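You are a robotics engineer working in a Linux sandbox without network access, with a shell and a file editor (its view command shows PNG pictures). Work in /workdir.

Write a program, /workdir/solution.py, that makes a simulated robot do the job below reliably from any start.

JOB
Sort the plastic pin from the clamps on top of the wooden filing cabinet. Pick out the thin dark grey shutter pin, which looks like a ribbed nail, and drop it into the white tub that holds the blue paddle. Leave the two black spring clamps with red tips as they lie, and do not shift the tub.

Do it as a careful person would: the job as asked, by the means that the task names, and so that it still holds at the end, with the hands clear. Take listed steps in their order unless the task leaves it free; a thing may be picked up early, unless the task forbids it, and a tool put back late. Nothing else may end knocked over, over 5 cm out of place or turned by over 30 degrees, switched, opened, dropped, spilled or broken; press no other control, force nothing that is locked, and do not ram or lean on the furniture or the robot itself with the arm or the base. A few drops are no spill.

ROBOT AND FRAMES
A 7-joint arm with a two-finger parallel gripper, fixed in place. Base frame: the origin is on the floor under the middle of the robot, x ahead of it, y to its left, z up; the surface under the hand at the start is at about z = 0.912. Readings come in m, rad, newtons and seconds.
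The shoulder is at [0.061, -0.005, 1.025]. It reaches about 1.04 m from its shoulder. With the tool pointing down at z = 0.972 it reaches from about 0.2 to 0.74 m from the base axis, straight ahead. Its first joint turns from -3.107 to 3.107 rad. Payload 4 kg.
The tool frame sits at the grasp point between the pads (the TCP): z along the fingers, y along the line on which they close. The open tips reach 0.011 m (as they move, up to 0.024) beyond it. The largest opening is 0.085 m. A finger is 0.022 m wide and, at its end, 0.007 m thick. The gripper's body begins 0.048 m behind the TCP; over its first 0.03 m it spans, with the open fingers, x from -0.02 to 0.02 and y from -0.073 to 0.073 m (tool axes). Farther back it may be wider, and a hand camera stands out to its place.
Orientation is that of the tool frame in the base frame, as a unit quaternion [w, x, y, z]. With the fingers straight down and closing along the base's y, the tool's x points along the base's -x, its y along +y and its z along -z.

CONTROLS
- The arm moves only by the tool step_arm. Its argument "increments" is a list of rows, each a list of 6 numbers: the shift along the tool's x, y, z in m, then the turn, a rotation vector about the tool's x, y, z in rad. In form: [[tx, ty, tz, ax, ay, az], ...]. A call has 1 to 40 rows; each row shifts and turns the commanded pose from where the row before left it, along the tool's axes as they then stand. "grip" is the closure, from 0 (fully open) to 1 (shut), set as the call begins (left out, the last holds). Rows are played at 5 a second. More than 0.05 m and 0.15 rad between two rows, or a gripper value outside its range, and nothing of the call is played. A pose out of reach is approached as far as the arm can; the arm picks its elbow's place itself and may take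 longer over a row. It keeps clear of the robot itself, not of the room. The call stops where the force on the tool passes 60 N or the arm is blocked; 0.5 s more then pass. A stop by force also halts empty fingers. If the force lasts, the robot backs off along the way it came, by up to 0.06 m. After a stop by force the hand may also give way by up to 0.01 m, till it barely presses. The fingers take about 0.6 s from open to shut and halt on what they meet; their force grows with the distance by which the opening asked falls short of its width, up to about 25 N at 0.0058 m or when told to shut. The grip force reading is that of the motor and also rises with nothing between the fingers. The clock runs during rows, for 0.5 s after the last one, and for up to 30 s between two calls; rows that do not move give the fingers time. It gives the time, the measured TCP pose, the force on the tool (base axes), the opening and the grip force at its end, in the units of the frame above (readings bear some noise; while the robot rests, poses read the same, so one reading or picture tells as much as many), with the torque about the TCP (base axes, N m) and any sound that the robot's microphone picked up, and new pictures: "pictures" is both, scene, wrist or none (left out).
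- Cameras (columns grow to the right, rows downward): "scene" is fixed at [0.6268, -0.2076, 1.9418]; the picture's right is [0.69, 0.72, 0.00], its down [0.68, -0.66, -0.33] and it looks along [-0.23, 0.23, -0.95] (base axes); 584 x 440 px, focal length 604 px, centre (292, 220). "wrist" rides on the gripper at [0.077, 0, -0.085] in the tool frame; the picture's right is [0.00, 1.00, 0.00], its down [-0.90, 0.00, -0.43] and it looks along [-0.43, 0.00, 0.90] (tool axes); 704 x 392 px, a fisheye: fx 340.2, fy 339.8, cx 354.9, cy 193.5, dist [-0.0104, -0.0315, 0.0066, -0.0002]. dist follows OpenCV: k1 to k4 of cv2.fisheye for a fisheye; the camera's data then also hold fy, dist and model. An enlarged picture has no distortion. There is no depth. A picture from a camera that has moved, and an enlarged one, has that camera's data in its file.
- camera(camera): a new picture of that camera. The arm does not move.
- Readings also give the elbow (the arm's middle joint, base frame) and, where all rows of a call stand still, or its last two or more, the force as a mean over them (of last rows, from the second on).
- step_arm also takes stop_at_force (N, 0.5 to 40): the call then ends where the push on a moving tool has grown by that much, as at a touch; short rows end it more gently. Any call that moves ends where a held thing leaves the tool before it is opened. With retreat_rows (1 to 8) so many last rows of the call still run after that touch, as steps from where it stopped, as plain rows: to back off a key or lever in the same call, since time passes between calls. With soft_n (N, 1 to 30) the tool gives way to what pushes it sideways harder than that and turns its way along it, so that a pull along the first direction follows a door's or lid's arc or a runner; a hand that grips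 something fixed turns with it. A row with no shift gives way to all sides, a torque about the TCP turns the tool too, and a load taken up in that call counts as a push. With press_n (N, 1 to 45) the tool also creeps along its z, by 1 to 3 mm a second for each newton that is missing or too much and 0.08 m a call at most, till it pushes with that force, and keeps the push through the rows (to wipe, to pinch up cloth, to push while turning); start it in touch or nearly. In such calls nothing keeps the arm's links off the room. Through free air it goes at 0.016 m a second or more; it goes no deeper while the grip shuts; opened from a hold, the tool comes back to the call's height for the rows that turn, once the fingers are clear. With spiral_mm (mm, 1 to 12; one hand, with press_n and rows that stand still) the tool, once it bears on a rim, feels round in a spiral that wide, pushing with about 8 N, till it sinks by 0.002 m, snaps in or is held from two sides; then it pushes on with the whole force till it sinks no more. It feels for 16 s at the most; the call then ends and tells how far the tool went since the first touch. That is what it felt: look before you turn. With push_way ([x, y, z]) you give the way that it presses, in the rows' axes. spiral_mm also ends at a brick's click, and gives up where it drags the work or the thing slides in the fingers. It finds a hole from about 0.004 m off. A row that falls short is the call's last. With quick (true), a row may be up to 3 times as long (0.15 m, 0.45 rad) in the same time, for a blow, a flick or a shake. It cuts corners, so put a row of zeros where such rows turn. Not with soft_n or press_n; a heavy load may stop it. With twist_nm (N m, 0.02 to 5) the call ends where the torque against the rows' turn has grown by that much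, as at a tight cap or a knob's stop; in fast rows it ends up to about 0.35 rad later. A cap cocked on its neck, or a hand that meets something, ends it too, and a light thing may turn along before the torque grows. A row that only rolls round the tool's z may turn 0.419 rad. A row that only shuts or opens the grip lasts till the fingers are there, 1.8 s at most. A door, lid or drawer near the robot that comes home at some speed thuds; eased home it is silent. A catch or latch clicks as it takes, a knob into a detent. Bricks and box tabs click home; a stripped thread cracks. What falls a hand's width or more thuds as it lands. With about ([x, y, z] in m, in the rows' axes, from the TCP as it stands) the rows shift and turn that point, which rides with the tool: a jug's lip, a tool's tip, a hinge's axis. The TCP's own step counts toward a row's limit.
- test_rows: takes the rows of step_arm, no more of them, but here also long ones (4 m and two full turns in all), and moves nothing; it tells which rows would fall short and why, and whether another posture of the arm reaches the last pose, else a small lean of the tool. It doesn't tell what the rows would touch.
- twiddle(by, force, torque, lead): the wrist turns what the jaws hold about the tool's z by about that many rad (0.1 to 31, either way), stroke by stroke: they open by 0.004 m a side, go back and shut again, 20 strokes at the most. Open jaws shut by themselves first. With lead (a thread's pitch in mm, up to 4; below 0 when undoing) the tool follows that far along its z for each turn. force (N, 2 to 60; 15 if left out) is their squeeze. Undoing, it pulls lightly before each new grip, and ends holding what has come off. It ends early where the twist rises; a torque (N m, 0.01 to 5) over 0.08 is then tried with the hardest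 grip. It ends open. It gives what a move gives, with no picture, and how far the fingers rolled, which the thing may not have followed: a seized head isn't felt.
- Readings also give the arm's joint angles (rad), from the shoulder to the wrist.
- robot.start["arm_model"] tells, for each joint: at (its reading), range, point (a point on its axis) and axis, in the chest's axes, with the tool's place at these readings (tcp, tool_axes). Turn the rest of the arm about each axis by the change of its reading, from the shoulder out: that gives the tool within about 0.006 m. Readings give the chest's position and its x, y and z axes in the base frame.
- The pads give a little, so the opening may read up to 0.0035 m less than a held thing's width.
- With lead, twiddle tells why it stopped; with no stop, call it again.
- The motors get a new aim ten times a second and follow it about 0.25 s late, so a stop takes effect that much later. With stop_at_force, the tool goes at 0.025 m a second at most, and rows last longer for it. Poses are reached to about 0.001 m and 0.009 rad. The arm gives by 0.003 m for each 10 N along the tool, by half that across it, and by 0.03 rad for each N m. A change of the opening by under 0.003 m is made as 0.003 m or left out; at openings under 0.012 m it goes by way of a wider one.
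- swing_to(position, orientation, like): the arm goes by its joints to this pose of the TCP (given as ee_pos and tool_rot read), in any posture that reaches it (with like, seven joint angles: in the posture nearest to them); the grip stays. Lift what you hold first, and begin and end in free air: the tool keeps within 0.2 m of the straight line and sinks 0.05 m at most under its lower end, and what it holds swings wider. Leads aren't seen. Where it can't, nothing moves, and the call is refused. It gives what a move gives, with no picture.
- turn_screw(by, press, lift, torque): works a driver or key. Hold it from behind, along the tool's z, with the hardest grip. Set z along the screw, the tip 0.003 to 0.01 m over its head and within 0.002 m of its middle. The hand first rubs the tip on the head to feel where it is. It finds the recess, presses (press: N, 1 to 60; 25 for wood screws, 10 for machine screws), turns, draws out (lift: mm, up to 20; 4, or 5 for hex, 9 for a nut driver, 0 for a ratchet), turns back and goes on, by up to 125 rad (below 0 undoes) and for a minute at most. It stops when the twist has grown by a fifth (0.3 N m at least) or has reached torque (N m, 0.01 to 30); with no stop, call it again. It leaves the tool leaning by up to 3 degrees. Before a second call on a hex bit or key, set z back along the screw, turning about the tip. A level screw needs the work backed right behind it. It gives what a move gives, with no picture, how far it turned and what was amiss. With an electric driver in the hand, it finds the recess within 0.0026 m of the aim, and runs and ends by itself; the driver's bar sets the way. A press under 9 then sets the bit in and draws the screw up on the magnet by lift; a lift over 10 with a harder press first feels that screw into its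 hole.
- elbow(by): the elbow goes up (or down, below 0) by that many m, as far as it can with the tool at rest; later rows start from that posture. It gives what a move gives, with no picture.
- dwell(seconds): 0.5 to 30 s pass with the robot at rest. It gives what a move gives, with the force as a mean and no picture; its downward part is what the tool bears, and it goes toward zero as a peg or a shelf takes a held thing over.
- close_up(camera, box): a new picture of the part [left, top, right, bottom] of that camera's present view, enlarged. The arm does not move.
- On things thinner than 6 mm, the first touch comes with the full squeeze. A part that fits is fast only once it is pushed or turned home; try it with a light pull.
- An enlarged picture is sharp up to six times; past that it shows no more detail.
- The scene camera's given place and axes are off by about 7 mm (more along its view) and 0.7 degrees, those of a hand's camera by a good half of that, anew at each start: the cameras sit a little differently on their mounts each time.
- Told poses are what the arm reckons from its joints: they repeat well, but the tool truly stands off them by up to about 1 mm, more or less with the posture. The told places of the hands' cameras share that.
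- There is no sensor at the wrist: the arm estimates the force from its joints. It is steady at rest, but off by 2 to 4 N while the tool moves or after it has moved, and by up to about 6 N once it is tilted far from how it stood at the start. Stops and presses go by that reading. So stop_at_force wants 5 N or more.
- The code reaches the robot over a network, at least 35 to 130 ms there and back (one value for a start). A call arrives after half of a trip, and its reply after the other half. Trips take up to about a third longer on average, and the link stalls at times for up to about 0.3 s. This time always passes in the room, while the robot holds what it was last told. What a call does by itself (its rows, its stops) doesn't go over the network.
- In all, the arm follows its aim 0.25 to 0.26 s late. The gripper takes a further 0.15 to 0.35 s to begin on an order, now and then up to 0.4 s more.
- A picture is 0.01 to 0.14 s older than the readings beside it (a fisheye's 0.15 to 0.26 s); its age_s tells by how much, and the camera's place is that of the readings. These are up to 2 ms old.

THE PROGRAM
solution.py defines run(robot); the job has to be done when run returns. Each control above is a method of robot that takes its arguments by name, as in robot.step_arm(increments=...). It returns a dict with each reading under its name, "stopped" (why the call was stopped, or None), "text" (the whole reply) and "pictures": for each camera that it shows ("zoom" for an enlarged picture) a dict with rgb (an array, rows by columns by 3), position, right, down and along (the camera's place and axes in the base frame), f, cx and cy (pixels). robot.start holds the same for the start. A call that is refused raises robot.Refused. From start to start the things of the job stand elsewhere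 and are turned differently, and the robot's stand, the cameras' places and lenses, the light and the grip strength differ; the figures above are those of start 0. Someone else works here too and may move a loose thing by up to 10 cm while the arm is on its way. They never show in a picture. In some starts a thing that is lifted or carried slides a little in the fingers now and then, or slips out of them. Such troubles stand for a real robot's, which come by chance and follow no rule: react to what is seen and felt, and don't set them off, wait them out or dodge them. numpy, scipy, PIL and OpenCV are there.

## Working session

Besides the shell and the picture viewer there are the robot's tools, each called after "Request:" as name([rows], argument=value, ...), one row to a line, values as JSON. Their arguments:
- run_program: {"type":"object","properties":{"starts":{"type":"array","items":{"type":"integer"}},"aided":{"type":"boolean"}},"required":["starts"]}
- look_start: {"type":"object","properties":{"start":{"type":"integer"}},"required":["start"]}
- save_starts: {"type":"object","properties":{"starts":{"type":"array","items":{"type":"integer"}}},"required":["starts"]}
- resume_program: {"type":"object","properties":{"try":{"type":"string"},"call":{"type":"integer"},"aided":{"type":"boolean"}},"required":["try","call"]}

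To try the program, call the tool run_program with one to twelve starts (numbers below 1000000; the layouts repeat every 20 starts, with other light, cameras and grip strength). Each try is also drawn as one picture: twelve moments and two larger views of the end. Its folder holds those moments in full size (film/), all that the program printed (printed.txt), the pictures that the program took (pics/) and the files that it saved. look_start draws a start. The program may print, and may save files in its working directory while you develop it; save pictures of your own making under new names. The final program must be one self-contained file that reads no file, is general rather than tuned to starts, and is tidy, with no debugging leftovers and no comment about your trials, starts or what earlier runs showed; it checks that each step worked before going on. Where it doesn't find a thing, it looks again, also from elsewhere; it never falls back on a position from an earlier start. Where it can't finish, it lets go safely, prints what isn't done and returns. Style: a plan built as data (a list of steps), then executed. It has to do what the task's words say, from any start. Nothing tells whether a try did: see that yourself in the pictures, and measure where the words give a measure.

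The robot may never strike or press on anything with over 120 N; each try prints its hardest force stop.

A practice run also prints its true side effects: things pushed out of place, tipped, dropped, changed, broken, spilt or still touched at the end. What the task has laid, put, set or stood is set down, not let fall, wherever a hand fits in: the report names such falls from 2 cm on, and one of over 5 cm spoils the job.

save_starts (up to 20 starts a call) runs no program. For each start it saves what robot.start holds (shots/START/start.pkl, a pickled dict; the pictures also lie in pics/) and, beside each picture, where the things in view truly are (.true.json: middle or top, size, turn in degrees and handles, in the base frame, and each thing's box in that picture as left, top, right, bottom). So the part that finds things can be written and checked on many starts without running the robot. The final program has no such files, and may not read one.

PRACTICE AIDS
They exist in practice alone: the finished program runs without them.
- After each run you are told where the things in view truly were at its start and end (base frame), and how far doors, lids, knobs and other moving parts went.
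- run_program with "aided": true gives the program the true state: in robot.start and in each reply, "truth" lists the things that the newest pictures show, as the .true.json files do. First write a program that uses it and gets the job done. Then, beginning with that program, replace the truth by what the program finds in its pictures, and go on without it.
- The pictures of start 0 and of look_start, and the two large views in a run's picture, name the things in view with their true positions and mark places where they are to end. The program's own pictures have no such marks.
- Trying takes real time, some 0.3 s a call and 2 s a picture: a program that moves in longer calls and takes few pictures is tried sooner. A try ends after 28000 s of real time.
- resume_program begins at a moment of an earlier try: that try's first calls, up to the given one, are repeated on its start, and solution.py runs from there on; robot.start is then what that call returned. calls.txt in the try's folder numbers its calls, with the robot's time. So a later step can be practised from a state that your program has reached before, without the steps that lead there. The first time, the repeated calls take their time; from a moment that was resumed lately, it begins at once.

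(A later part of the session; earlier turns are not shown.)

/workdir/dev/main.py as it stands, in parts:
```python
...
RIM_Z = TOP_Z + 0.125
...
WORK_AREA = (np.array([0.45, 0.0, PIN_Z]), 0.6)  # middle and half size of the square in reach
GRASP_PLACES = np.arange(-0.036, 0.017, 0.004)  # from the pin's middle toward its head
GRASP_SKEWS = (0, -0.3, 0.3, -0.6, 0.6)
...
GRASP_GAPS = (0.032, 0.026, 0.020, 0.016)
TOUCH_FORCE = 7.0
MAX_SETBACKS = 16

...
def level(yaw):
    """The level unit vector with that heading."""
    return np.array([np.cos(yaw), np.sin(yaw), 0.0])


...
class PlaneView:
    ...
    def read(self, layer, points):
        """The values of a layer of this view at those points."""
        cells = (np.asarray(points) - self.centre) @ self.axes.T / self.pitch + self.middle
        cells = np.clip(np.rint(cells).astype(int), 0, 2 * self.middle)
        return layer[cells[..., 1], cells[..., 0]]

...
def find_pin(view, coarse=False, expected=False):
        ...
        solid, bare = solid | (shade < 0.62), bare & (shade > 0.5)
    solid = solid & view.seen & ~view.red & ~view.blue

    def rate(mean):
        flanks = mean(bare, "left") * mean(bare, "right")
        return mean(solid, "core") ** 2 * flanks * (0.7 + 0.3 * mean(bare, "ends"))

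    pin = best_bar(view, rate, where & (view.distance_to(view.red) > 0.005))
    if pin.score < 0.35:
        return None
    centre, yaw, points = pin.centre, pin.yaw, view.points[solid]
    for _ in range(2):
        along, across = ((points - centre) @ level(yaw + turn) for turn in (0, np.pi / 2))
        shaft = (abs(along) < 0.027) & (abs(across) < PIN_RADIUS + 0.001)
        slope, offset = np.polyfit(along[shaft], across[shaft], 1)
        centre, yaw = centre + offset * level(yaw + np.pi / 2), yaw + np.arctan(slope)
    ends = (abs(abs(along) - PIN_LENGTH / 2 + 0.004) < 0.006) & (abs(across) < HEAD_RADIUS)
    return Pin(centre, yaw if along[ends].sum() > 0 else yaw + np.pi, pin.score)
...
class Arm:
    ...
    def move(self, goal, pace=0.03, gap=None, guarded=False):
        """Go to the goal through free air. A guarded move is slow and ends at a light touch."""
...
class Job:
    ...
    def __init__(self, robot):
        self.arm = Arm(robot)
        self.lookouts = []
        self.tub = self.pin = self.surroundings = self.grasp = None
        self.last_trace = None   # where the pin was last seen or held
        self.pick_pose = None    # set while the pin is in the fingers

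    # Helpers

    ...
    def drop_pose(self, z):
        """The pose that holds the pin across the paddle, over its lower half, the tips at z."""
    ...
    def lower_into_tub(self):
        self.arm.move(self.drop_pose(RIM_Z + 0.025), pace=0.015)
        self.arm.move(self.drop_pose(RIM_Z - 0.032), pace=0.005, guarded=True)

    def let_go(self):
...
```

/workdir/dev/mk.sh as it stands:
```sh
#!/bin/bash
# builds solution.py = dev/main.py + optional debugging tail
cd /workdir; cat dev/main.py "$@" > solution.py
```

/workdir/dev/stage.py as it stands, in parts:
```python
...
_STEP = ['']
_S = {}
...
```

View /workdir/dev/o.png

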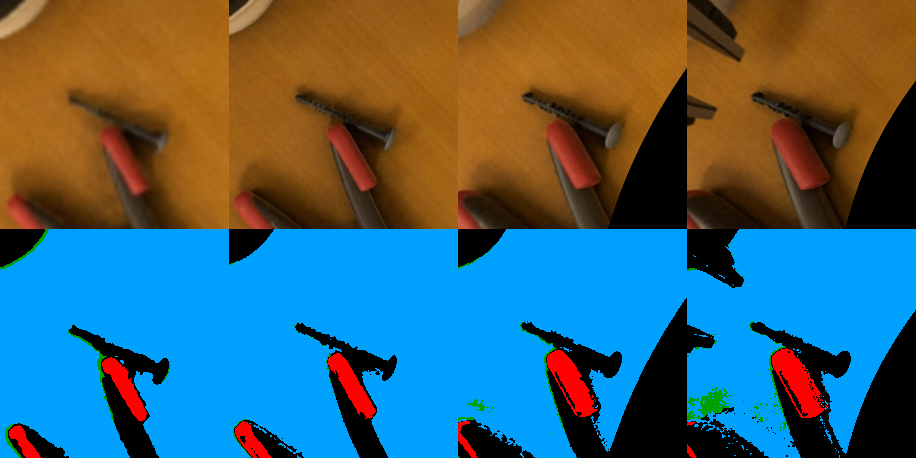

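Request:
run_program(starts=[303,412,413,414,415,416,417,418,419,420,421,422])

```text
start 303: the program ran to its end; ended at 47 s after 28 calls; force stops 0; side effects: none; picture: runs/014_start303/film.png
truly, at the start (base frame, m): mangled pin middle [0.668, -0.009, 0.918], turned 135.0 degrees; old compound tub middle [0.453, -0.17, 0.975], turned -155.0 degrees; spring clamp middle [0.955, 0.019, 0.925], turned 117.0 degrees; spring clamp middle [0.56, 0.057, 0.925], turned -124.0 degrees; plastic paint paddle middle [0.431, -0.191, 1.002], turned 134.0 degrees; cordless drill middle [0.357, -0.257, 1.023], turned 140.0 degrees; cordless drill middle [0.31, -0.375, 1.023], turned 127.0 degrees
truly, at the end (base frame, m): mangled pin middle [0.474, -0.146, 0.929], turned -138.0 degrees; old compound tub middle [0.453, -0.17, 0.975], turned -155.0 degrees; spring clamp middle [0.955, 0.019, 0.925], turned 117.0 degrees; spring clamp middle [0.56, 0.057, 0.925], turned -124.0 degrees; plastic paint paddle middle [0.431, -0.191, 1.002], turned 134.0 degrees; cordless drill middle [0.357, -0.257, 1.023], turned 140.0 degrees; cordless drill middle [0.31, -0.375, 1.023], turned 127.0 degrees; tape measure middle [0.672, -0.318, 0.945], turned 135.0 degrees
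  grasp [-0.     0.     0.     0.032] pin [ 0.67  -0.011] 45 t 8.7
Done: the pin is in the tub.

start 412: the program ran to its end; ended at 45 s after 28 calls; force stops 0; side effects: none; picture: runs/014_start412/film.png
truly, at the start (base frame, m): mangled pin middle [0.636, -0.051, 0.918], turned 145.0 degrees; old compound tub middle [0.417, -0.205, 0.975], turned -155.0 degrees; spring clamp middle [0.743, 0.008, 0.925], turned -32.0 degrees; spring clamp middle [0.645, -0.213, 0.924], turned -29.0 degrees; plastic paint paddle middle [0.396, -0.227, 1.002], turned 134.0 degrees; cordless drill middle [0.322, -0.293, 1.023], turned 140.0 degrees; cordless drill middle [0.275, -0.41, 1.023], turned 127.0 degrees
truly, at the end (base frame, m): mangled pin middle [0.444, -0.187, 0.932], turned -162.0 degrees; old compound tub middle [0.417, -0.205, 0.975], turned -155.0 degrees; spring clamp middle [0.743, 0.008, 0.925], turned -32.0 degrees; spring clamp middle [0.645, -0.213, 0.924], turned -29.0 degrees; plastic paint paddle middle [0.395, -0.227, 1.002], turned 134.0 degrees; cordless drill middle [0.322, -0.293, 1.023], turned 140.0 degrees; cordless drill middle [0.275, -0.41, 1.023], turned 127.0 degrees; tape measure middle [0.637, -0.353, 0.945], turned 135.0 degrees
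  grasp [-0.     0.     0.     0.032] pin [ 0.635 -0.049] 40 t 8.4
Done: the pin is in the tub.

start 413: the program ran to its end; ended at 45 s after 28 calls; force stops 0; side effects: none; picture: runs/014_start413/film.png
truly, at the start (base frame, m): mangled pin middle [0.633, -0.045, 0.918], turned 135.0 degrees; old compound tub middle [0.417, -0.205, 0.975], turned -155.0 degrees; spring clamp middle [0.694, 0.049, 0.925], turned 161.0 degrees; spring clamp middle [0.663, -0.205, 0.924], turned -10.0 degrees
truly, at the end (base frame, m): mangled pin middle [0.44, -0.183, 0.929], turned -139.0 degrees; old compound tub middle [0.417, -0.205, 0.975], turned -155.0 degrees; spring clamp middle [0.694, 0.049, 0.925], turned 161.0 degrees; spring clamp middle [0.663, -0.205, 0.924], turned -10.0 degrees; plastic paint paddle middle [0.396, -0.227, 1.002], turned 134.0 degrees; cordless drill middle [0.322, -0.293, 1.023], turned 140.0 degrees; cordless drill middle [0.275, -0.41, 1.023], turned 127.0 degrees; tape measure middle [0.637, -0.353, 0.945], turned 135.0 degrees
  grasp [-0.     0.     0.     0.032] pin [ 0.634 -0.043] 45 t 8.8
Done: the pin is in the tub.

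start 414: the program ran to its end; ended at 46 s after 28 calls; force stops 0; side effects: none; picture: runs/014_start414/film.png
truly, at the start (base frame, m): mangled pin middle [0.597, -0.009, 0.918], turned 135.0 degrees; old compound tub middle [0.382, -0.17, 0.975], turned -155.0 degrees; spring clamp middle [0.882, -0.103, 0.925], turned -118.0 degrees; spring clamp middle [0.611, -0.17, 0.924], turned 53.0 degrees
truly, at the end (base frame, m): mangled pin middle [0.399, -0.143, 0.929], turned -132.0 degrees; old compound tub middle [0.382, -0.17, 0.975], turned -155.0 degrees; spring clamp middle [0.882, -0.103, 0.925], turned -118.0 degrees; spring clamp middle [0.611, -0.17, 0.924], turned 53.0 degrees; plastic paint paddle middle [0.36, -0.191, 1.002], turned 134.0 degrees; cordless drill middle [0.286, -0.257, 1.023], turned 140.0 degrees; cordless drill middle [0.24, -0.375, 1.023], turned 127.0 degrees; tape measure middle [0.601, -0.318, 0.945], turned 135.0 degrees
  grasp [-0.     0.     0.     0.032] pin [ 0.596 -0.013] 44 t 8.5
Done: the pin is in the tub.

start 415: the program ran to its end; ended at 47 s after 28 calls; force stops 0; side effects: none; picture: runs/014_start415/film.png
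truly, at the start (base frame, m): mangled pin middle [0.633, -0.045, 0.918], turned 135.0 degrees; old compound tub middle [0.417, -0.205, 0.975], turned -155.0 degrees; spring clamp middle [0.789, 0.108, 0.925], turned 5.0 degrees; spring clamp middle [0.565, 0.006, 0.924], turned -118.0 degrees; cordless drill middle [0.322, -0.293, 1.023], turned 140.0 degrees; cordless drill middle [0.275, -0.41, 1.023], turned 127.0 degrees; plastic paint paddle middle [0.396, -0.227, 1.002], turned 134.0 degrees
truly, at the end (base frame, m): mangled pin middle [0.437, -0.18, 0.929], turned -140.0 degrees; old compound tub middle [0.417, -0.205, 0.975], turned -155.0 degrees; spring clamp middle [0.789, 0.108, 0.925], turned 5.0 degrees; spring clamp middle [0.565, 0.006, 0.924], turned -118.0 degrees; plastic paint paddle middle [0.395, -0.227, 1.002], turned 134.0 degrees; cordless drill middle [0.322, -0.293, 1.023], turned 140.0 degrees; cordless drill middle [0.275, -0.41, 1.023], turned 127.0 degrees; tape measure middle [0.637, -0.353, 0.945], turned 135.0 degrees
truly, parts that move: upper side filing cabinet drawer slides from 0 (shut) to 313 (open) mm: 0 at the start, 0 to 0 on the way, 0 at the end
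  grasp [-0.     0.     0.     0.032] pin [ 0.631 -0.043] 44 t 8.7
Done: the pin is in the tub.

start 416: the program ran to its end; ended at 46 s after 28 calls; force stops 0; side effects: none; picture: runs/014_start416/film.png
truly, at the start (base frame, m): mangled pin middle [0.633, -0.045, 0.918], turned 135.0 degrees; old compound tub middle [0.417, -0.205, 0.975], turned -155.0 degrees; spring clamp middle [0.834, -0.145, 0.925], turned 46.0 degrees; spring clamp middle [0.669, 0.062, 0.924], turned 118.0 degrees; plastic paint paddle middle [0.396, -0.227, 1.002], turned 134.0 degrees; cordless drill middle [0.322, -0.293, 1.023], turned 140.0 degrees
truly, at the end (base frame, m): mangled pin middle [0.442, -0.184, 0.932], turned 32.0 degrees; old compound tub middle [0.417, -0.205, 0.975], turned -155.0 degrees; spring clamp middle [0.834, -0.145, 0.925], turned 46.0 degrees; spring clamp middle [0.669, 0.062, 0.924], turned 118.0 degrees; plastic paint paddle middle [0.395, -0.227, 1.001], turned 134.0 degrees; cordless drill middle [0.322, -0.293, 1.023], turned 140.0 degrees; cordless drill middle [0.275, -0.41, 1.023], turned 127.0 degrees; tape measure middle [0.637, -0.353, 0.945], turned 135.0 degrees
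  grasp [-0.     0.     0.     0.032] pin [ 0.635 -0.048] 44 t 8.8
Done: the pin is in the tub.

start 417: the program ran to its end; ended at 48 s after 28 calls; force stops 0; side effects: none; picture: runs/014_start417/film.png
truly, at the start (base frame, m): mangled pin middle [0.633, 0.026, 0.918], turned 135.0 degrees; old compound tub middle [0.417, -0.134, 0.975], turned -155.0 degrees; spring clamp middle [0.764, 0.283, 0.925], turned 15.0 degrees; spring clamp middle [0.507, -0.045, 0.924], turned -45.0 degrees; plastic paint paddle middle [0.396, -0.156, 1.002], turned 134.0 degrees; cordless drill middle [0.322, -0.222, 1.023], turned 140.0 degrees; cordless drill middle [0.275, -0.339, 1.023], turned 127.0 degrees
truly, at the end (base frame, m): mangled pin middle [0.441, -0.114, 0.929], turned 8.0 degrees; old compound tub middle [0.417, -0.134, 0.975], turned -155.0 degrees; spring clamp middle [0.764, 0.283, 0.925], turned 15.0 degrees; spring clamp middle [0.507, -0.045, 0.924], turned -45.0 degrees; plastic paint paddle middle [0.395, -0.156, 1.001], turned 134.0 degrees; cordless drill middle [0.322, -0.222, 1.023], turned 140.0 degrees; cordless drill middle [0.275, -0.339, 1.023], turned 127.0 degrees; tape measure middle [0.637, -0.283, 0.945], turned 135.0 degrees
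  grasp [-0.     0.     0.     0.032] pin [0.637 0.03 ] 44 t 9.0
Done: the pin is in the tub.

start 418: the program ran to its end; ended at 45 s after 28 calls; force stops 0; side effects: none; picture: runs/014_start418/film.png
truly, at the start (base frame, m): mangled pin middle [0.597, -0.009, 0.918], turned 135.0 degrees; old compound tub middle [0.382, -0.17, 0.975], turned -155.0 degrees; spring clamp middle [0.767, -0.08, 0.925], turned 123.0 degrees; spring clamp middle [0.655, -0.21, 0.924], turned -95.0 degrees
truly, at the end (base frame, m): mangled pin middle [0.407, -0.15, 0.929], turned -138.0 degrees; old compound tub middle [0.382, -0.17, 0.975], turned -155.0 degrees; spring clamp middle [0.767, -0.08, 0.925], turned 123.0 degrees; spring clamp middle [0.655, -0.21, 0.924], turned -95.0 degrees; plastic paint paddle middle [0.36, -0.191, 1.001], turned 134.0 degrees; cordless drill middle [0.286, -0.257, 1.023], turned 140.0 degrees; cordless drill middle [0.24, -0.375, 1.023], turned 127.0 degrees; tape measure middle [0.601, -0.318, 0.945], turned 135.0 degrees
  grasp [-0.     0.     0.     0.032] pin [ 0.599 -0.009] 45 t 8.7
Done: the pin is in the tub.

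start 419: the program ran to its end; ended at 46 s after 28 calls; force stops 0; side effects: none; picture: runs/014_start419/film.png
truly, at the start (base frame, m): mangled pin middle [0.633, -0.045, 0.918], turned 135.0 degrees; old compound tub middle [0.417, -0.205, 0.975], turned -155.0 degrees; spring clamp middle [0.785, 0.036, 0.925], turned 11.0 degrees; spring clamp middle [0.479, -0.015, 0.924], turned 47.0 degrees; plastic paint paddle middle [0.396, -0.227, 1.002], turned 134.0 degrees; cordless drill middle [0.322, -0.293, 1.023], turned 140.0 degrees; cordless drill middle [0.275, -0.41, 1.023], turned 127.0 degrees
truly, at the end (base frame, m): mangled pin middle [0.44, -0.183, 0.93], turned 44.0 degrees; old compound tub middle [0.417, -0.205, 0.975], turned -155.0 degrees; spring clamp middle [0.785, 0.036, 0.925], turned 11.0 degrees; spring clamp middle [0.479, -0.015, 0.924], turned 47.0 degrees; plastic paint paddle middle [0.395, -0.227, 1.002], turned 134.0 degrees; cordless drill middle [0.322, -0.293, 1.023], turned 140.0 degrees; cordless drill middle [0.275, -0.41, 1.023], turned 127.0 degrees; tape measure middle [0.637, -0.353, 0.945], turned 135.0 degrees
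  grasp [-0.     0.     0.     0.032] pin [ 0.636 -0.043] 45 t 8.6
Done: the pin is in the tub.

start 420: the program ran to its end; ended at 46 s after 28 calls; force stops 0; side effects: none; picture: runs/014_start420/film.png
truly, at the start (base frame, m): mangled pin middle [0.633, 0.026, 0.918], turned 135.0 degrees; old compound tub middle [0.417, -0.134, 0.975], turned -155.0 degrees; spring clamp middle [0.636, 0.221, 0.925], turned 81.0 degrees; spring clamp middle [0.504, 0.083, 0.924], turned 54.0 degrees; plastic paint paddle middle [0.396, -0.156, 1.002], turned 134.0 degrees
truly, at the end (base frame, m): mangled pin middle [0.436, -0.109, 0.93], turned 54.0 degrees; old compound tub middle [0.417, -0.134, 0.975], turned -155.0 degrees; spring clamp middle [0.636, 0.221, 0.925], turned 81.0 degrees; spring clamp middle [0.504, 0.083, 0.924], turned 54.0 degrees; plastic paint paddle middle [0.396, -0.156, 1.002], turned 135.0 degrees; cordless drill middle [0.322, -0.222, 1.023], turned 140.0 degrees; cordless drill middle [0.275, -0.339, 1.023], turned 127.0 degrees; tape measure middle [0.637, -0.283, 0.945], turned 135.0 degrees
  grasp [-0.     0.     0.     0.032] pin [0.639 0.025] 45 t 8.4
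Done: the pin is in the tub.

start 421: the program ran to its end; ended at 45 s after 28 calls; force stops 0; side effects: none; picture: runs/014_start421/film.png
truly, at the start (base frame, m): mangled pin middle [0.633, -0.045, 0.918], turned 135.0 degrees; old compound tub middle [0.417, -0.205, 0.975], turned -155.0 degrees; spring clamp middle [0.514, -0.064, 0.925], turned 151.0 degrees; spring clamp middle [0.721, -0.129, 0.924], turned 123.0 degrees; cordless drill middle [0.322, -0.293, 1.023], turned 140.0 degrees; plastic paint paddle middle [0.396, -0.227, 1.002], turned 134.0 degrees; cordless drill middle [0.275, -0.41, 1.023], turned 127.0 degrees
truly, at the end (base frame, m): mangled pin middle [0.448, -0.195, 0.931], turned 3.0 degrees; old compound tub middle [0.417, -0.205, 0.975], turned -155.0 degrees; spring clamp middle [0.514, -0.064, 0.925], turned 151.0 degrees; spring clamp middle [0.721, -0.129, 0.924], turned 123.0 degrees; plastic paint paddle middle [0.395, -0.227, 1.002], turned 134.0 degrees; cordless drill middle [0.322, -0.293, 1.023], turned 140.0 degrees; cordless drill middle [0.275, -0.41, 1.023], turned 127.0 degrees; tape measure middle [0.637, -0.353, 0.945], turned 135.0 degrees
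  grasp [0.008 0.    0.    0.032] pin [ 0.636 -0.047] 44 t 8.5
Done: the pin is in the tub.

start 422: the program ran to its end; ended at 46 s after 28 calls; force stops 0; side effects: none; picture: runs/014_start422/film.png
truly, at the start (base frame, m): mangled pin middle [0.704, -0.045, 0.918], turned 135.0 degrees; old compound tub middle [0.488, -0.205, 0.975], turned -155.0 degrees; spring clamp middle [0.74, 0.16, 0.925], turned -32.0 degrees; spring clamp middle [0.575, -0.101, 0.924], turned -32.0 degrees; plastic paint paddle middle [0.466, -0.227, 1.002], turned 134.0 degrees
truly, at the end (base frame, m): mangled pin middle [0.498, -0.174, 0.932], turned -108.0 degrees; old compound tub middle [0.488, -0.205, 0.975], turned -155.0 degrees; spring clamp middle [0.74, 0.16, 0.925], turned -32.0 degrees; spring clamp middle [0.575, -0.101, 0.924], turned -32.0 degrees; plastic paint paddle middle [0.466, -0.227, 1.001], turned 135.0 degrees; cordless drill middle [0.392, -0.293, 1.023], turned 140.0 degrees; cordless drill middle [0.346, -0.41, 1.023], turned 127.0 degrees; tape measure middle [0.707, -0.353, 0.945], turned 135.0 degrees
  grasp [-0.     0.     0.     0.032] pin [ 0.705 -0.044] 44 t 8.7
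Done: the pin is in the tub.
```

```bash
cd /workdir; python - <<'E'
s=open('dev/main.py').read()
def rep(a,b):
    global s
    assert s.count(a)==1,(s.count(a),a)
    s=s.replace(a,b)
rep("    if pin.score < 0.35:\n","    if pin.score < (0.25 if expected else 0.35):\n")
rep('''        self.arm.move(self.drop_pose(RIM_Z + 0.025), pace=0.015)
        self.arm.move(self.drop_pose(RIM_Z - 0.032), pace=0.005, guarded=True)
''','''        """Take the fingertips under the rim; each further try goes less deep."""
        self.arm.move(self.drop_pose(RIM_Z + 0.025), pace=0.015)
        self.arm.move(self.drop_pose(RIM_Z - next(self.drop_depths, 0.0)), pace=0.005, guarded=True)
''')
rep('''        self.pick_pose = None    # set while the pin is in the fingers
''','''        self.pick_pose = None    # set while the pin is in the fingers
        self.drop_depths = iter(DROP_DEPTHS)
''')
rep('''TOUCH_FORCE = 7.0
''','''DROP_DEPTHS = (0.032, 0.015)   # of the fingertips under the rim
TOUCH_FORCE = 7.0
''')
open('dev/main.py','w').write(s)
E
cat > dev/sc_misc.py <<'E'
def _scenario(rng):
    global find_tub, find_pin, MAX_SETBACKS
    c = sorted(t['centre'][:2] for t in _S['spy'].start['truth'] if t['name'] == 'spring clamp')[0]
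    kind = {0.504: 'giveup', 0.514: 'noscene', 0.575: 'tubmoved', 0.56: 'far'}.get(round(c[0], 3), 'far')
    print('  scenario', kind)
    ft, fp = find_tub, find_pin
    if kind == 'giveup':
        MAX_SETBACKS = 1
        find_tub = lambda p, a, h, pitch=0.002: None if _STEP[0].startswith('carry') else ft(p, a, h, pitch)
    if kind == 'noscene':
        find_tub = lambda p, a, h, pitch=0.002: None if 'dist' not in p else ft(p, a, h, pitch)
        find_pin = lambda v, coarse=False, expected=False: None if coarse else fp(v, coarse, expected)
    if kind == 'tubmoved':
        def wrong(p, a, h, pitch=0.002):
            t = ft(p, a, h, pitch)
            return t._replace(centre=t.centre + 0.1 * level(-0.3)) if t and _STEP[0].startswith('locate') else t
        find_tub = wrong
    if kind == 'far':
        _S['move'] = True
        _S['place'] = lambda rng, job, clamps: (job.pin.centre + 0.1 * level(rng.uniform(-0.3, 0.3)), rng.uniform(-np.pi, np.pi))
E
dev/mk.sh dev/stage.py dev/sc_misc.py
```

```text
(no output)
```

Request:
run_program(starts=[440,441,442,445,465], aided=true)

```text
start 440: the program ran to its end; ended at 56 s after 46 calls; force stops 0; side effects: none; picture: runs/015_start440/film.png
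truly, at the start (base frame, m): mangled pin middle [0.633, 0.026, 0.918], turned 135.0 degrees; old compound tub middle [0.417, -0.134, 0.975], turned -155.0 degrees; spring clamp middle [0.636, 0.221, 0.925], turned 81.0 degrees; spring clamp middle [0.504, 0.083, 0.924], turned 54.0 degrees
truly, at the end (base frame, m): mangled pin middle [0.631, 0.028, 0.918], turned 136.0 degrees; old compound tub middle [0.417, -0.134, 0.975], turned -155.0 degrees; spring clamp middle [0.636, 0.221, 0.925], turned 81.0 degrees; spring clamp middle [0.504, 0.083, 0.924], turned 54.0 degrees; plastic paint paddle middle [0.396, -0.156, 1.002], turned 134.0 degrees; tape measure middle [0.637, -0.283, 0.945], turned 135.0 degrees; cordless drill middle [0.322, -0.222, 1.023], turned 140.0 degrees
truly, parts that move: upper side filing cabinet drawer slides from 0 (shut) to 313 (open) mm: 0 at the start, 0 to 0 on the way, 0 at the end
  scenario giveup
  grasp [-0.     0.     0.     0.032] pin [0.636 0.025] 45 t 8.3
carry it to the tub: the tub is not under the hand
carry it to the tub: the tub is not under the hand
Not done: the pin is not known to be in the tub; gave up at 'carry it to the tub'.

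start 441: the program ran to its end; ended at 57 s after 36 calls; force stops 0; side effects: none; picture: runs/015_start441/film.png
truly, at the start (base frame, m): mangled pin middle [0.633, -0.045, 0.918], turned 135.0 degrees; old compound tub middle [0.417, -0.205, 0.975], turned -155.0 degrees; spring clamp middle [0.514, -0.064, 0.925], turned 151.0 degrees; spring clamp middle [0.721, -0.129, 0.924], turned 123.0 degrees
truly, at the end (base frame, m): mangled pin middle [0.443, -0.186, 0.93], turned -177.0 degrees; old compound tub middle [0.417, -0.205, 0.975], turned -155.0 degrees; spring clamp middle [0.514, -0.064, 0.925], turned 151.0 degrees; spring clamp middle [0.721, -0.129, 0.924], turned 123.0 degrees; plastic paint paddle middle [0.395, -0.227, 1.001], turned 134.0 degrees; cordless drill middle [0.322, -0.293, 1.023], turned 140.0 degrees; cordless drill middle [0.275, -0.41, 1.023], turned 127.0 degrees; tape measure middle [0.637, -0.353, 0.945], turned 135.0 degrees
  scenario noscene
  grasp [0.008 0.    0.    0.032] pin [ 0.635 -0.045] 45 t 18.6
Done: the pin is in the tub.

start 442: the program ran to its end; ended at 51 s after 31 calls; force stops 0; side effects: none; picture: runs/015_start442/film.png
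truly, at the start (base frame, m): mangled pin middle [0.704, -0.045, 0.918], turned 135.0 degrees; old compound tub middle [0.488, -0.205, 0.975], turned -155.0 degrees; spring clamp middle [0.74, 0.16, 0.925], turned -32.0 degrees; spring clamp middle [0.575, -0.101, 0.924], turned -32.0 degrees; cordless drill middle [0.392, -0.293, 1.023], turned 140.0 degrees; plastic paint paddle middle [0.466, -0.227, 1.002], turned 134.0 degrees; cordless drill middle [0.346, -0.41, 1.023], turned 127.0 degrees
truly, at the end (base frame, m): mangled pin middle [0.51, -0.183, 0.929], turned -150.0 degrees; old compound tub middle [0.488, -0.205, 0.975], turned -155.0 degrees; spring clamp middle [0.74, 0.16, 0.925], turned -32.0 degrees; spring clamp middle [0.575, -0.101, 0.924], turned -32.0 degrees; plastic paint paddle middle [0.466, -0.227, 1.002], turned 134.0 degrees; cordless drill middle [0.392, -0.293, 1.023], turned 140.0 degrees; cordless drill middle [0.346, -0.41, 1.023], turned 127.0 degrees; tape measure middle [0.707, -0.353, 0.945], turned 135.0 degrees
  scenario tubmoved
  grasp [-0.     0.     0.     0.032] pin [ 0.706 -0.042] 44 t 8.4
Done: the pin is in the tub.

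start 445: the program ran to its end; ended at 84 s after 54 calls; force stops 0; side effects: none; picture: runs/015_start445/film.png
truly, at the start (base frame, m): mangled pin middle [0.704, -0.045, 0.918], turned 135.0 degrees; old compound tub middle [0.488, -0.205, 0.975], turned -155.0 degrees; spring clamp middle [0.852, 0.096, 0.925], turned -62.0 degrees; spring clamp middle [0.866, -0.155, 0.924], turned 77.0 degrees; cordless drill middle [0.392, -0.293, 1.023], turned 140.0 degrees; plastic paint paddle middle [0.466, -0.227, 1.002], turned 134.0 degrees; cordless drill middle [0.346, -0.41, 1.023], turned 127.0 degrees
truly, at the end (base frame, m): mangled pin middle [0.51, -0.182, 0.93], turned -131.0 degrees; old compound tub middle [0.488, -0.205, 0.975], turned -155.0 degrees; spring clamp middle [0.852, 0.096, 0.925], turned -62.0 degrees; spring clamp middle [0.866, -0.155, 0.924], turned 77.0 degrees; plastic paint paddle middle [0.466, -0.227, 1.002], turned 134.0 degrees; cordless drill middle [0.392, -0.293, 1.023], turned 140.0 degrees; cordless drill middle [0.346, -0.41, 1.023], turned 127.0 degrees; tape measure middle [0.707, -0.353, 0.945], turned 135.0 degrees
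  scenario far
  grasp [-0.     0.     0.     0.032] pin [ 0.705 -0.04 ] 45 t 8.3
  staged move to [ 0.8   -0.062  0.918] 120.0 aimed [ 0.802 -0.064]
line up over the pin: the pin is no longer under the hand
  grasp [-0.     0.     0.25   0.032] pin [ 0.803 -0.06 ] 31 t 44.7
Done: the pin is in the tub.

start 465: the program ran to its end; ended at 90 s after 54 calls; force stops 0; side effects: none; picture: runs/015_start465/film.png
truly, at the start (base frame, m): mangled pin middle [0.704, -0.045, 0.918], turned 135.0 degrees; old compound tub middle [0.488, -0.205, 0.975], turned -155.0 degrees; spring clamp middle [0.852, 0.096, 0.925], turned -62.0 degrees; spring clamp middle [0.866, -0.155, 0.924], turned 77.0 degrees; plastic paint paddle middle [0.466, -0.227, 1.002], turned 134.0 degrees; cordless drill middle [0.392, -0.293, 1.023], turned 140.0 degrees
truly, at the end (base frame, m): mangled pin middle [0.507, -0.18, 0.929], turned 46.0 degrees; old compound tub middle [0.488, -0.205, 0.975], turned -155.0 degrees; spring clamp middle [0.852, 0.096, 0.925], turned -62.0 degrees; spring clamp middle [0.866, -0.155, 0.924], turned 77.0 degrees; plastic paint paddle middle [0.466, -0.227, 1.002], turned 134.0 degrees; cordless drill middle [0.392, -0.293, 1.023], turned 140.0 degrees; cordless drill middle [0.346, -0.41, 1.023], turned 127.0 degrees; tape measure middle [0.707, -0.353, 0.945], turned 135.0 degrees
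  scenario far
  grasp [-0.     0.     0.     0.032] pin [ 0.707 -0.05 ] 45 t 8.7
  staged move to [ 0.807 -0.068  0.918] 32.0 aimed [ 0.804 -0.074]
line up over the pin: the pin is no longer under the hand
  grasp [-0.     0.     0.25   0.032] pin [ 0.81  -0.073] 301 t 49.9
Done: the pin is in the tub.
```

```bash
cd /workdir; sed -i 's/^GRASP_PLACES = np.arange(-0.036, 0.017, 0.004)/GRASP_PLACES = 0.004 * np.arange(-9, 5)/' dev/main.py; dev/mk.sh; wc -l solution.py; awk 'length>110{print FNR": "length}' solution.py; grep -nE "open\(|pickle|truth|start ?[0-9]|debug" solution.py; python - <<'E'
import ast,re
s=open('/workdir/solution.py').read(); t=ast.parse(s)
names=[n.name for n in ast.walk(t) if isinstance(n,(ast.FunctionDef,ast.ClassDef))]+[x.id for n in t.body if isinstance(n,ast.Assign) for x in n.targets]+[n.attr for n in ast.walk(t) if isinstance(n,ast.Attribute) and isinstance(n.ctx,ast.Store)]
print('unused:',[n for n in set(names) if len(re.findall(r'\b'+n+r'\b',s))<2])
E
sed -n 1,58p solution.py; sed -n '/^# -* the job/,$p' solution.py
```

```text
742 solution.py
unused: ['run']
"""Pick the shutter pin off the cabinet top and drop it into the tub that holds the blue paddle.

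PLAN, at the end of the file, lists the steps. Each checks its own result and raises Setback
if it is not as it should be; the plan then goes back to the step named for that case.
Lengths are in m, angles in rad, places in the base frame unless said otherwise.
"""
from collections import namedtuple
from itertools import product

import cv2
import numpy as np
from scipy.spatial.transform import Rotation

# The things.
TOP_Z = 0.912                  # the cabinet top as given; the fingertips feel for the real one
PIN_LENGTH = 0.076
PIN_RADIUS = 0.0045            # over the ribs
HEAD_RADIUS = 0.009
PIN_Z = TOP_Z + 0.006          # its axis as it lies
CLAMP_TOP_Z = TOP_Z + 0.03
RIM_Z = TOP_Z + 0.125
RIM_RADIUS = 0.065
FOOT_RADIUS = 0.054

# The hand, in tool axes.
FULL_GAP = 0.085
TIP = 0.0235                   # how far the nearly shut fingers reach beyond the TCP
FINGER_HALF_WIDTH = 0.011
TIP_THICKNESS = 0.007          # over a finger's last 0.01 m
FINGER_THICKNESS = 0.013
SHAFT_GAPS = (0.003, 0.012)    # openings that mean the pin's shaft is held
CAMERA_DEPTH_ERROR = 0.025     # how far a camera may sit off along its view

# The way of working.
TRAVEL_Z = TOP_Z + 0.28        # the TCP passes over everything on the top at this height
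CARRY_Z = RIM_Z + 0.08
SURVEY_HEIGHT = 0.42           # of the hand camera over the top
TUB_VIEW_HEIGHTS = (0.33, 0.36, 0.39, 0.42)
WORK_AREA = (np.array([0.45, 0.0, PIN_Z]), 0.6)  # middle and half size of the square in reach
GRASP_PLACES = 0.004 * np.arange(-9, 5)  # from the pin's middle toward its head
GRASP_SKEWS = (0, -0.3, 0.3, -0.6, 0.6)
GRASP_PITCHES = (0, -0.25, 0.25, -0.5, 0.5)
GRASP_GAPS = (0.032, 0.026, 0.020, 0.016)
DROP_DEPTHS = (0.032, 0.015)   # of the fingertips under the rim
TOUCH_FORCE = 7.0
MAX_SETBACKS = 16

UP = np.array([0.0, 0.0, 1.0])
NO_LEAN = np.zeros(3)

Pin = namedtuple("Pin", "centre yaw score")        # yaw runs from its point to its head
Tub = namedtuple("Tub", "centre paddle_yaw")       # the paddle's top leans toward paddle_yaw
Grasp = namedtuple("Grasp", "along turn pitch gap")  # relative to the pin
Pose = namedtuple("Pose", "position yaw lean")     # lean: rotation vector off straight down
Step = namedtuple("Step", "name action back_to")


class Setback(Exception):
# ---------------------------------------------------------------- the job

class Job:
    """The steps, and what they have learnt so far."""

    def __init__(self, robot):
        self.arm = Arm(robot)
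        self.lookouts = []
        self.tub = self.pin = self.surroundings = self.grasp = None
        self.last_trace = None   # where the pin was last seen or held
        self.pick_pose = None    # set while the pin is in the fingers
        self.drop_depths = iter(DROP_DEPTHS)

    # Helpers

    def survey(self, place):
        """Look straight down on a place from high up, with the open fingers out of the way."""
        arm = self.arm
        arm.rise_to(TRAVEL_Z)
        arm.look_down_on(place, SURVEY_HEIGHT, arm.bearing(place), gap=FULL_GAP)
        return arm.hand_picture()

    def places_for_pin(self):
        if self.last_trace is not None:
            yield self.last_trace
        hint = find_pin(PlaneView(self.arm.scene_picture(), *WORK_AREA, 0.002), coarse=True)
        if hint:
            yield hint.centre
        yield from self.lookouts

    def grasp_pose(self, grasp, lift=0.0):
        """The pose with the fingertips that far over the top, either side of the pin."""
        yaw = self.pin.yaw + grasp.turn
        tips = at_height(self.pin.centre + grasp.along * level(self.pin.yaw), TOP_Z)
        lean = self.arm.reachable_lean(Pose(tips + (TIP + 0.04) * UP, yaw, lean_toward(yaw, grasp.pitch)))
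        axes = tool_axes(yaw, lean)
        lowest_corner = abs(axes[2, :2]) @ (FINGER_HALF_WIDTH, grasp.gap / 2 + TIP_THICKNESS)
        return Pose(tips - TIP * axes[:, 2] + (lowest_corner + lift) * UP, yaw, lean)

    def follow_pin(self, picture):
        """Take the pin's place anew from a close picture; it must still lie about where it did."""
        pin = find_pin(PlaneView(picture, self.pin.centre, 0.08), expected=True)
        if pin is None:
            raise Setback("the pin is no longer under the hand")
        turned = wrap(2 * (pin.yaw - self.pin.yaw)) / 2
        self.last_trace = pin.centre
        if apart(pin.centre, self.pin.centre) > 0.02 or abs(turned) > 0.2:
            raise Setback("the pin lies elsewhere now")
        self.pin = pin._replace(yaw=self.pin.yaw + turned)

    def drop_pose(self, z):
        """The pose that holds the pin across the paddle, over its lower half, the tips at z."""
        yaw = self.tub.paddle_yaw + np.pi / 2
        if np.cos(yaw - self.arm.bearing(self.tub.centre)) < 0:
            yaw += np.pi
        middle = at_height(self.tub.centre, z + TIP) - 0.01 * level(self.tub.paddle_yaw)
        off_middle = 0.75 * self.grasp.along * np.sign(np.cos(self.grasp.turn))
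        return Pose(middle + off_middle * level(yaw), yaw, NO_LEAN)

    # Steps

    def locate_tub(self):
        picture = self.arm.scene_picture()
        self.lookouts = self.lookouts or lookouts(PlaneView(picture, *WORK_AREA, 0.004)) or [WORK_AREA[0]]
        self.tub = find_tub(picture, *WORK_AREA)
        for place in self.lookouts:
            self.tub = self.tub or find_tub(self.survey(place), place, 0.35)
        if self.tub is None:
            raise Setback("no tub with a blue paddle is in sight")

    def locate_pin(self):
        for place in self.places_for_pin():
            picture = self.survey(place)
            pin = find_pin(PlaneView(picture, at_height(place, PIN_Z), 0.33, 0.0015))
            if pin is None:
                continue
            if apart(pin.centre, place) > 0.04:
                picture = self.survey(pin.centre)
            view = PlaneView(self.arm.enlarged(picture, pin.centre, 140), pin.centre, 0.16)
            self.pin = find_pin(view, expected=True)
            if self.pin:
                self.last_trace = self.pin.centre
                self.tub = find_tub(picture, self.pin.centre, 0.35) or self.tub
                self.surroundings = Surroundings(view, self.pin, self.tub)
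                return
        raise Setback("the pin is nowhere in sight on the top")

    def choose_grasp(self):
        """The plainest grasp that keeps the hand well off the clamps, the tub and all else."""
        best_merit, self.grasp = -np.inf, None
        hands = {gap: hand_points(gap) for gap in GRASP_GAPS}
        for along, skew in product(GRASP_PLACES, GRASP_SKEWS):
            if skew and not self.surroundings.lets_pin_swing(along, skew):
                continue
            for gap, flip, pitch in product(GRASP_GAPS, (0, np.pi), GRASP_PITCHES):
                play = gap / 2 - FINGER_HALF_WIDTH * np.tan(abs(skew)) - PIN_RADIUS / np.cos(skew)
                grasp = Grasp(along, flip + skew, pitch, gap)
                pose = self.grasp_pose(grasp)
                facing = abs(wrap(pose.yaw - self.arm.bearing(pose.position)))
                if play < 0.003 or facing > 2.8:
                    continue
                axes = tool_axes(pose.yaw, pose.lean)
                room = self.surroundings.clearance(pose.position + hands[gap] @ axes.T)
                merit = (min(room, 0.008) + 0.5 * min(play, 0.009) - 0.1 * abs(along) - 0.008 * abs(skew)
                         - 0.01 * np.linalg.norm(pose.lean) - 0.02 * abs(axes[2, 1]) - 0.0005 * facing)
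                if room > 0.0015 and merit > best_merit:
                    best_merit, self.grasp = merit, grasp
        if self.grasp is None:
            raise Setback("there is no room for the fingers beside the pin")

    def line_up(self):
        """Turn the hand high up, then come down in stages, taking the pin's place anew at each."""
        arm, grasp = self.arm, self.grasp
        arm.move(self.grasp_pose(grasp, 0.23), gap=grasp.gap)
        arm.move(self.grasp_pose(grasp, 0.085))
        picture = arm.hand_picture()
        error = camera_error(picture, arm.position, arm.axes, arm.gap)
        if error is not None:
            arm.camera_error = arm.camera_error + error
            picture["position"] = picture["position"] + arm.axes @ error
        self.follow_pin(picture)
        arm.move(self.grasp_pose(grasp, 0.035), pace=0.015)
        self.follow_pin(arm.hand_picture())
        arm.move(self.grasp_pose(grasp, 0.031))

    def touch_down(self):
        arm = self.arm
        touched = arm.play(self.grasp_pose(self.grasp, -0.012), 0.004, stop_at_force=TOUCH_FORCE)
        if not touched:
            raise Setback("the fingertips did not meet the top")
        if arm.position[2] > self.grasp_pose(self.grasp, 0.005).position[2]:
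            raise Setback("the fingertips met something above the top")
        arm.shift(0.0012 * UP)

    def pinch(self):
        arm = self.arm
        arm.grip(0.0)
        gap = arm.gap
        if not SHAFT_GAPS[0] < gap < SHAFT_GAPS[1]:
            arm.grip(self.grasp.gap)
            raise Setback(f"the fingers shut to {gap * 1000:.1f} mm, which is not the pin's shaft")
        self.pick_pose = arm.pose

    def lift(self):
        self.arm.shift(0.04 * UP, pace=0.008)

    def check_hold(self):
        self.arm.grip(0.0)
        if self.arm.gap < SHAFT_GAPS[0]:
            self.pick_pose, self.last_trace = None, self.arm.position
            raise Setback("the pin has left the fingers")

    def carry_to_tub(self):
        """Go over the tub and sight it afresh, until it is seen right under the camera."""
        arm = self.arm
        arm.rise_to(CARRY_Z, pace=0.02)
        for height in TUB_VIEW_HEIGHTS:
            place = self.tub.centre
            arm.look_down_on(place, height, self.drop_pose(RIM_Z).yaw, pace=0.02)
            tub = find_tub(arm.hand_picture(), place, 0.22, 0.001)
            if tub and apart(tub.centre, place) < 0.035:
                self.tub = tub
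                return
            self.tub = tub or find_tub(arm.scene_picture(), *WORK_AREA) or self.tub
        raise Setback("the tub is not under the hand")

    def lower_into_tub(self):
        """Take the fingertips under the rim; each further try goes less deep."""
        self.arm.move(self.drop_pose(RIM_Z + 0.025), pace=0.015)
        self.arm.move(self.drop_pose(RIM_Z - next(self.drop_depths, 0.0)), pace=0.005, guarded=True)

    def let_go(self):
        self.arm.grip(0.024)
        if self.arm.gap < 0.02:
            raise Setback("the fingers did not open")
        self.pick_pose, self.last_trace = None, self.tub.centre

    def withdraw(self):
        self.arm.rise_to(CARRY_Z, pace=0.015)

    def confirm(self):
        """The pin shows in the tub and nowhere round it. If the paddle hides it, look from the sides."""
        for aside in (0.0, 0.05, -0.05):
            floor = at_height(self.tub.centre, PIN_Z)
            picture = self.survey(floor + aside * level(self.tub.paddle_yaw + np.pi / 2))
            stray = find_pin(PlaneView(picture, floor, 0.33, 0.0015))
            if stray:
                self.last_trace = stray.centre
                raise Setback("the pin lies outside the tub")
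            self.tub = find_tub(picture, floor, 0.22) or self.tub
            if pin_shows_in_tub(self.arm.enlarged(picture, at_height(self.tub.centre, PIN_Z), 66), self.tub):
                return
        raise Setback("the pin does not show in the tub")

    def leave_safely(self):
        """Lay the pin back where it was taken, if it is still held, and take the hand away."""
        arm = self.arm
        if self.pick_pose and arm.gap > SHAFT_GAPS[0]:
            arm.rise_to(CARRY_Z)
            arm.move(self.pick_pose._replace(position=at_height(self.pick_pose.position, CARRY_Z)))
            arm.play(self.pick_pose, 0.005, stop_at_force=TOUCH_FORCE)
            arm.grip(self.grasp.gap)
        arm.rise_to(TRAVEL_Z)


PLAN = [
    Step("locate the tub", Job.locate_tub, back_to="locate the tub"),
    Step("locate the pin", Job.locate_pin, back_to="confirm"),
    Step("choose a grasp", Job.choose_grasp, back_to="locate the pin"),
    Step("line up over the pin", Job.line_up, back_to="locate the pin"),
    Step("touch down", Job.touch_down, back_to="locate the pin"),
    Step("pinch the pin", Job.pinch, back_to="locate the pin"),
    Step("lift the pin", Job.lift, back_to="check the hold"),
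    Step("check the hold", Job.check_hold, back_to="locate the pin"),
    Step("carry it to the tub", Job.carry_to_tub, back_to="check the hold"),
    Step("lower it into the tub", Job.lower_into_tub, back_to="check the hold"),
    Step("check it is still held", Job.check_hold, back_to="withdraw"),
    Step("let go", Job.let_go, back_to="let go"),
    Step("withdraw", Job.withdraw, back_to="withdraw"),
    Step("confirm", Job.confirm, back_to="locate the pin"),
]


def run(robot):
    job = Job(robot)
    names = [step.name for step in PLAN]
    index = setbacks = 0
    while index < len(PLAN) and setbacks <= MAX_SETBACKS:
        step = PLAN[index]
        try:
            step.action(job)
            index += 1
        except (Setback, robot.Refused) as trouble:
            print(f"{step.name}: {trouble}")
            setbacks += 1
            index = names.index(step.back_to)
    if index == len(PLAN):
        print("Done: the pin is in the tub.")
        return
    print(f"Not done: the pin is not known to be in the tub; gave up at '{step.name}'.")
    try:
        job.leave_safely()
    except (Setback, robot.Refused) as trouble:
        print(f"The hand could not be taken clear: {trouble}")
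```

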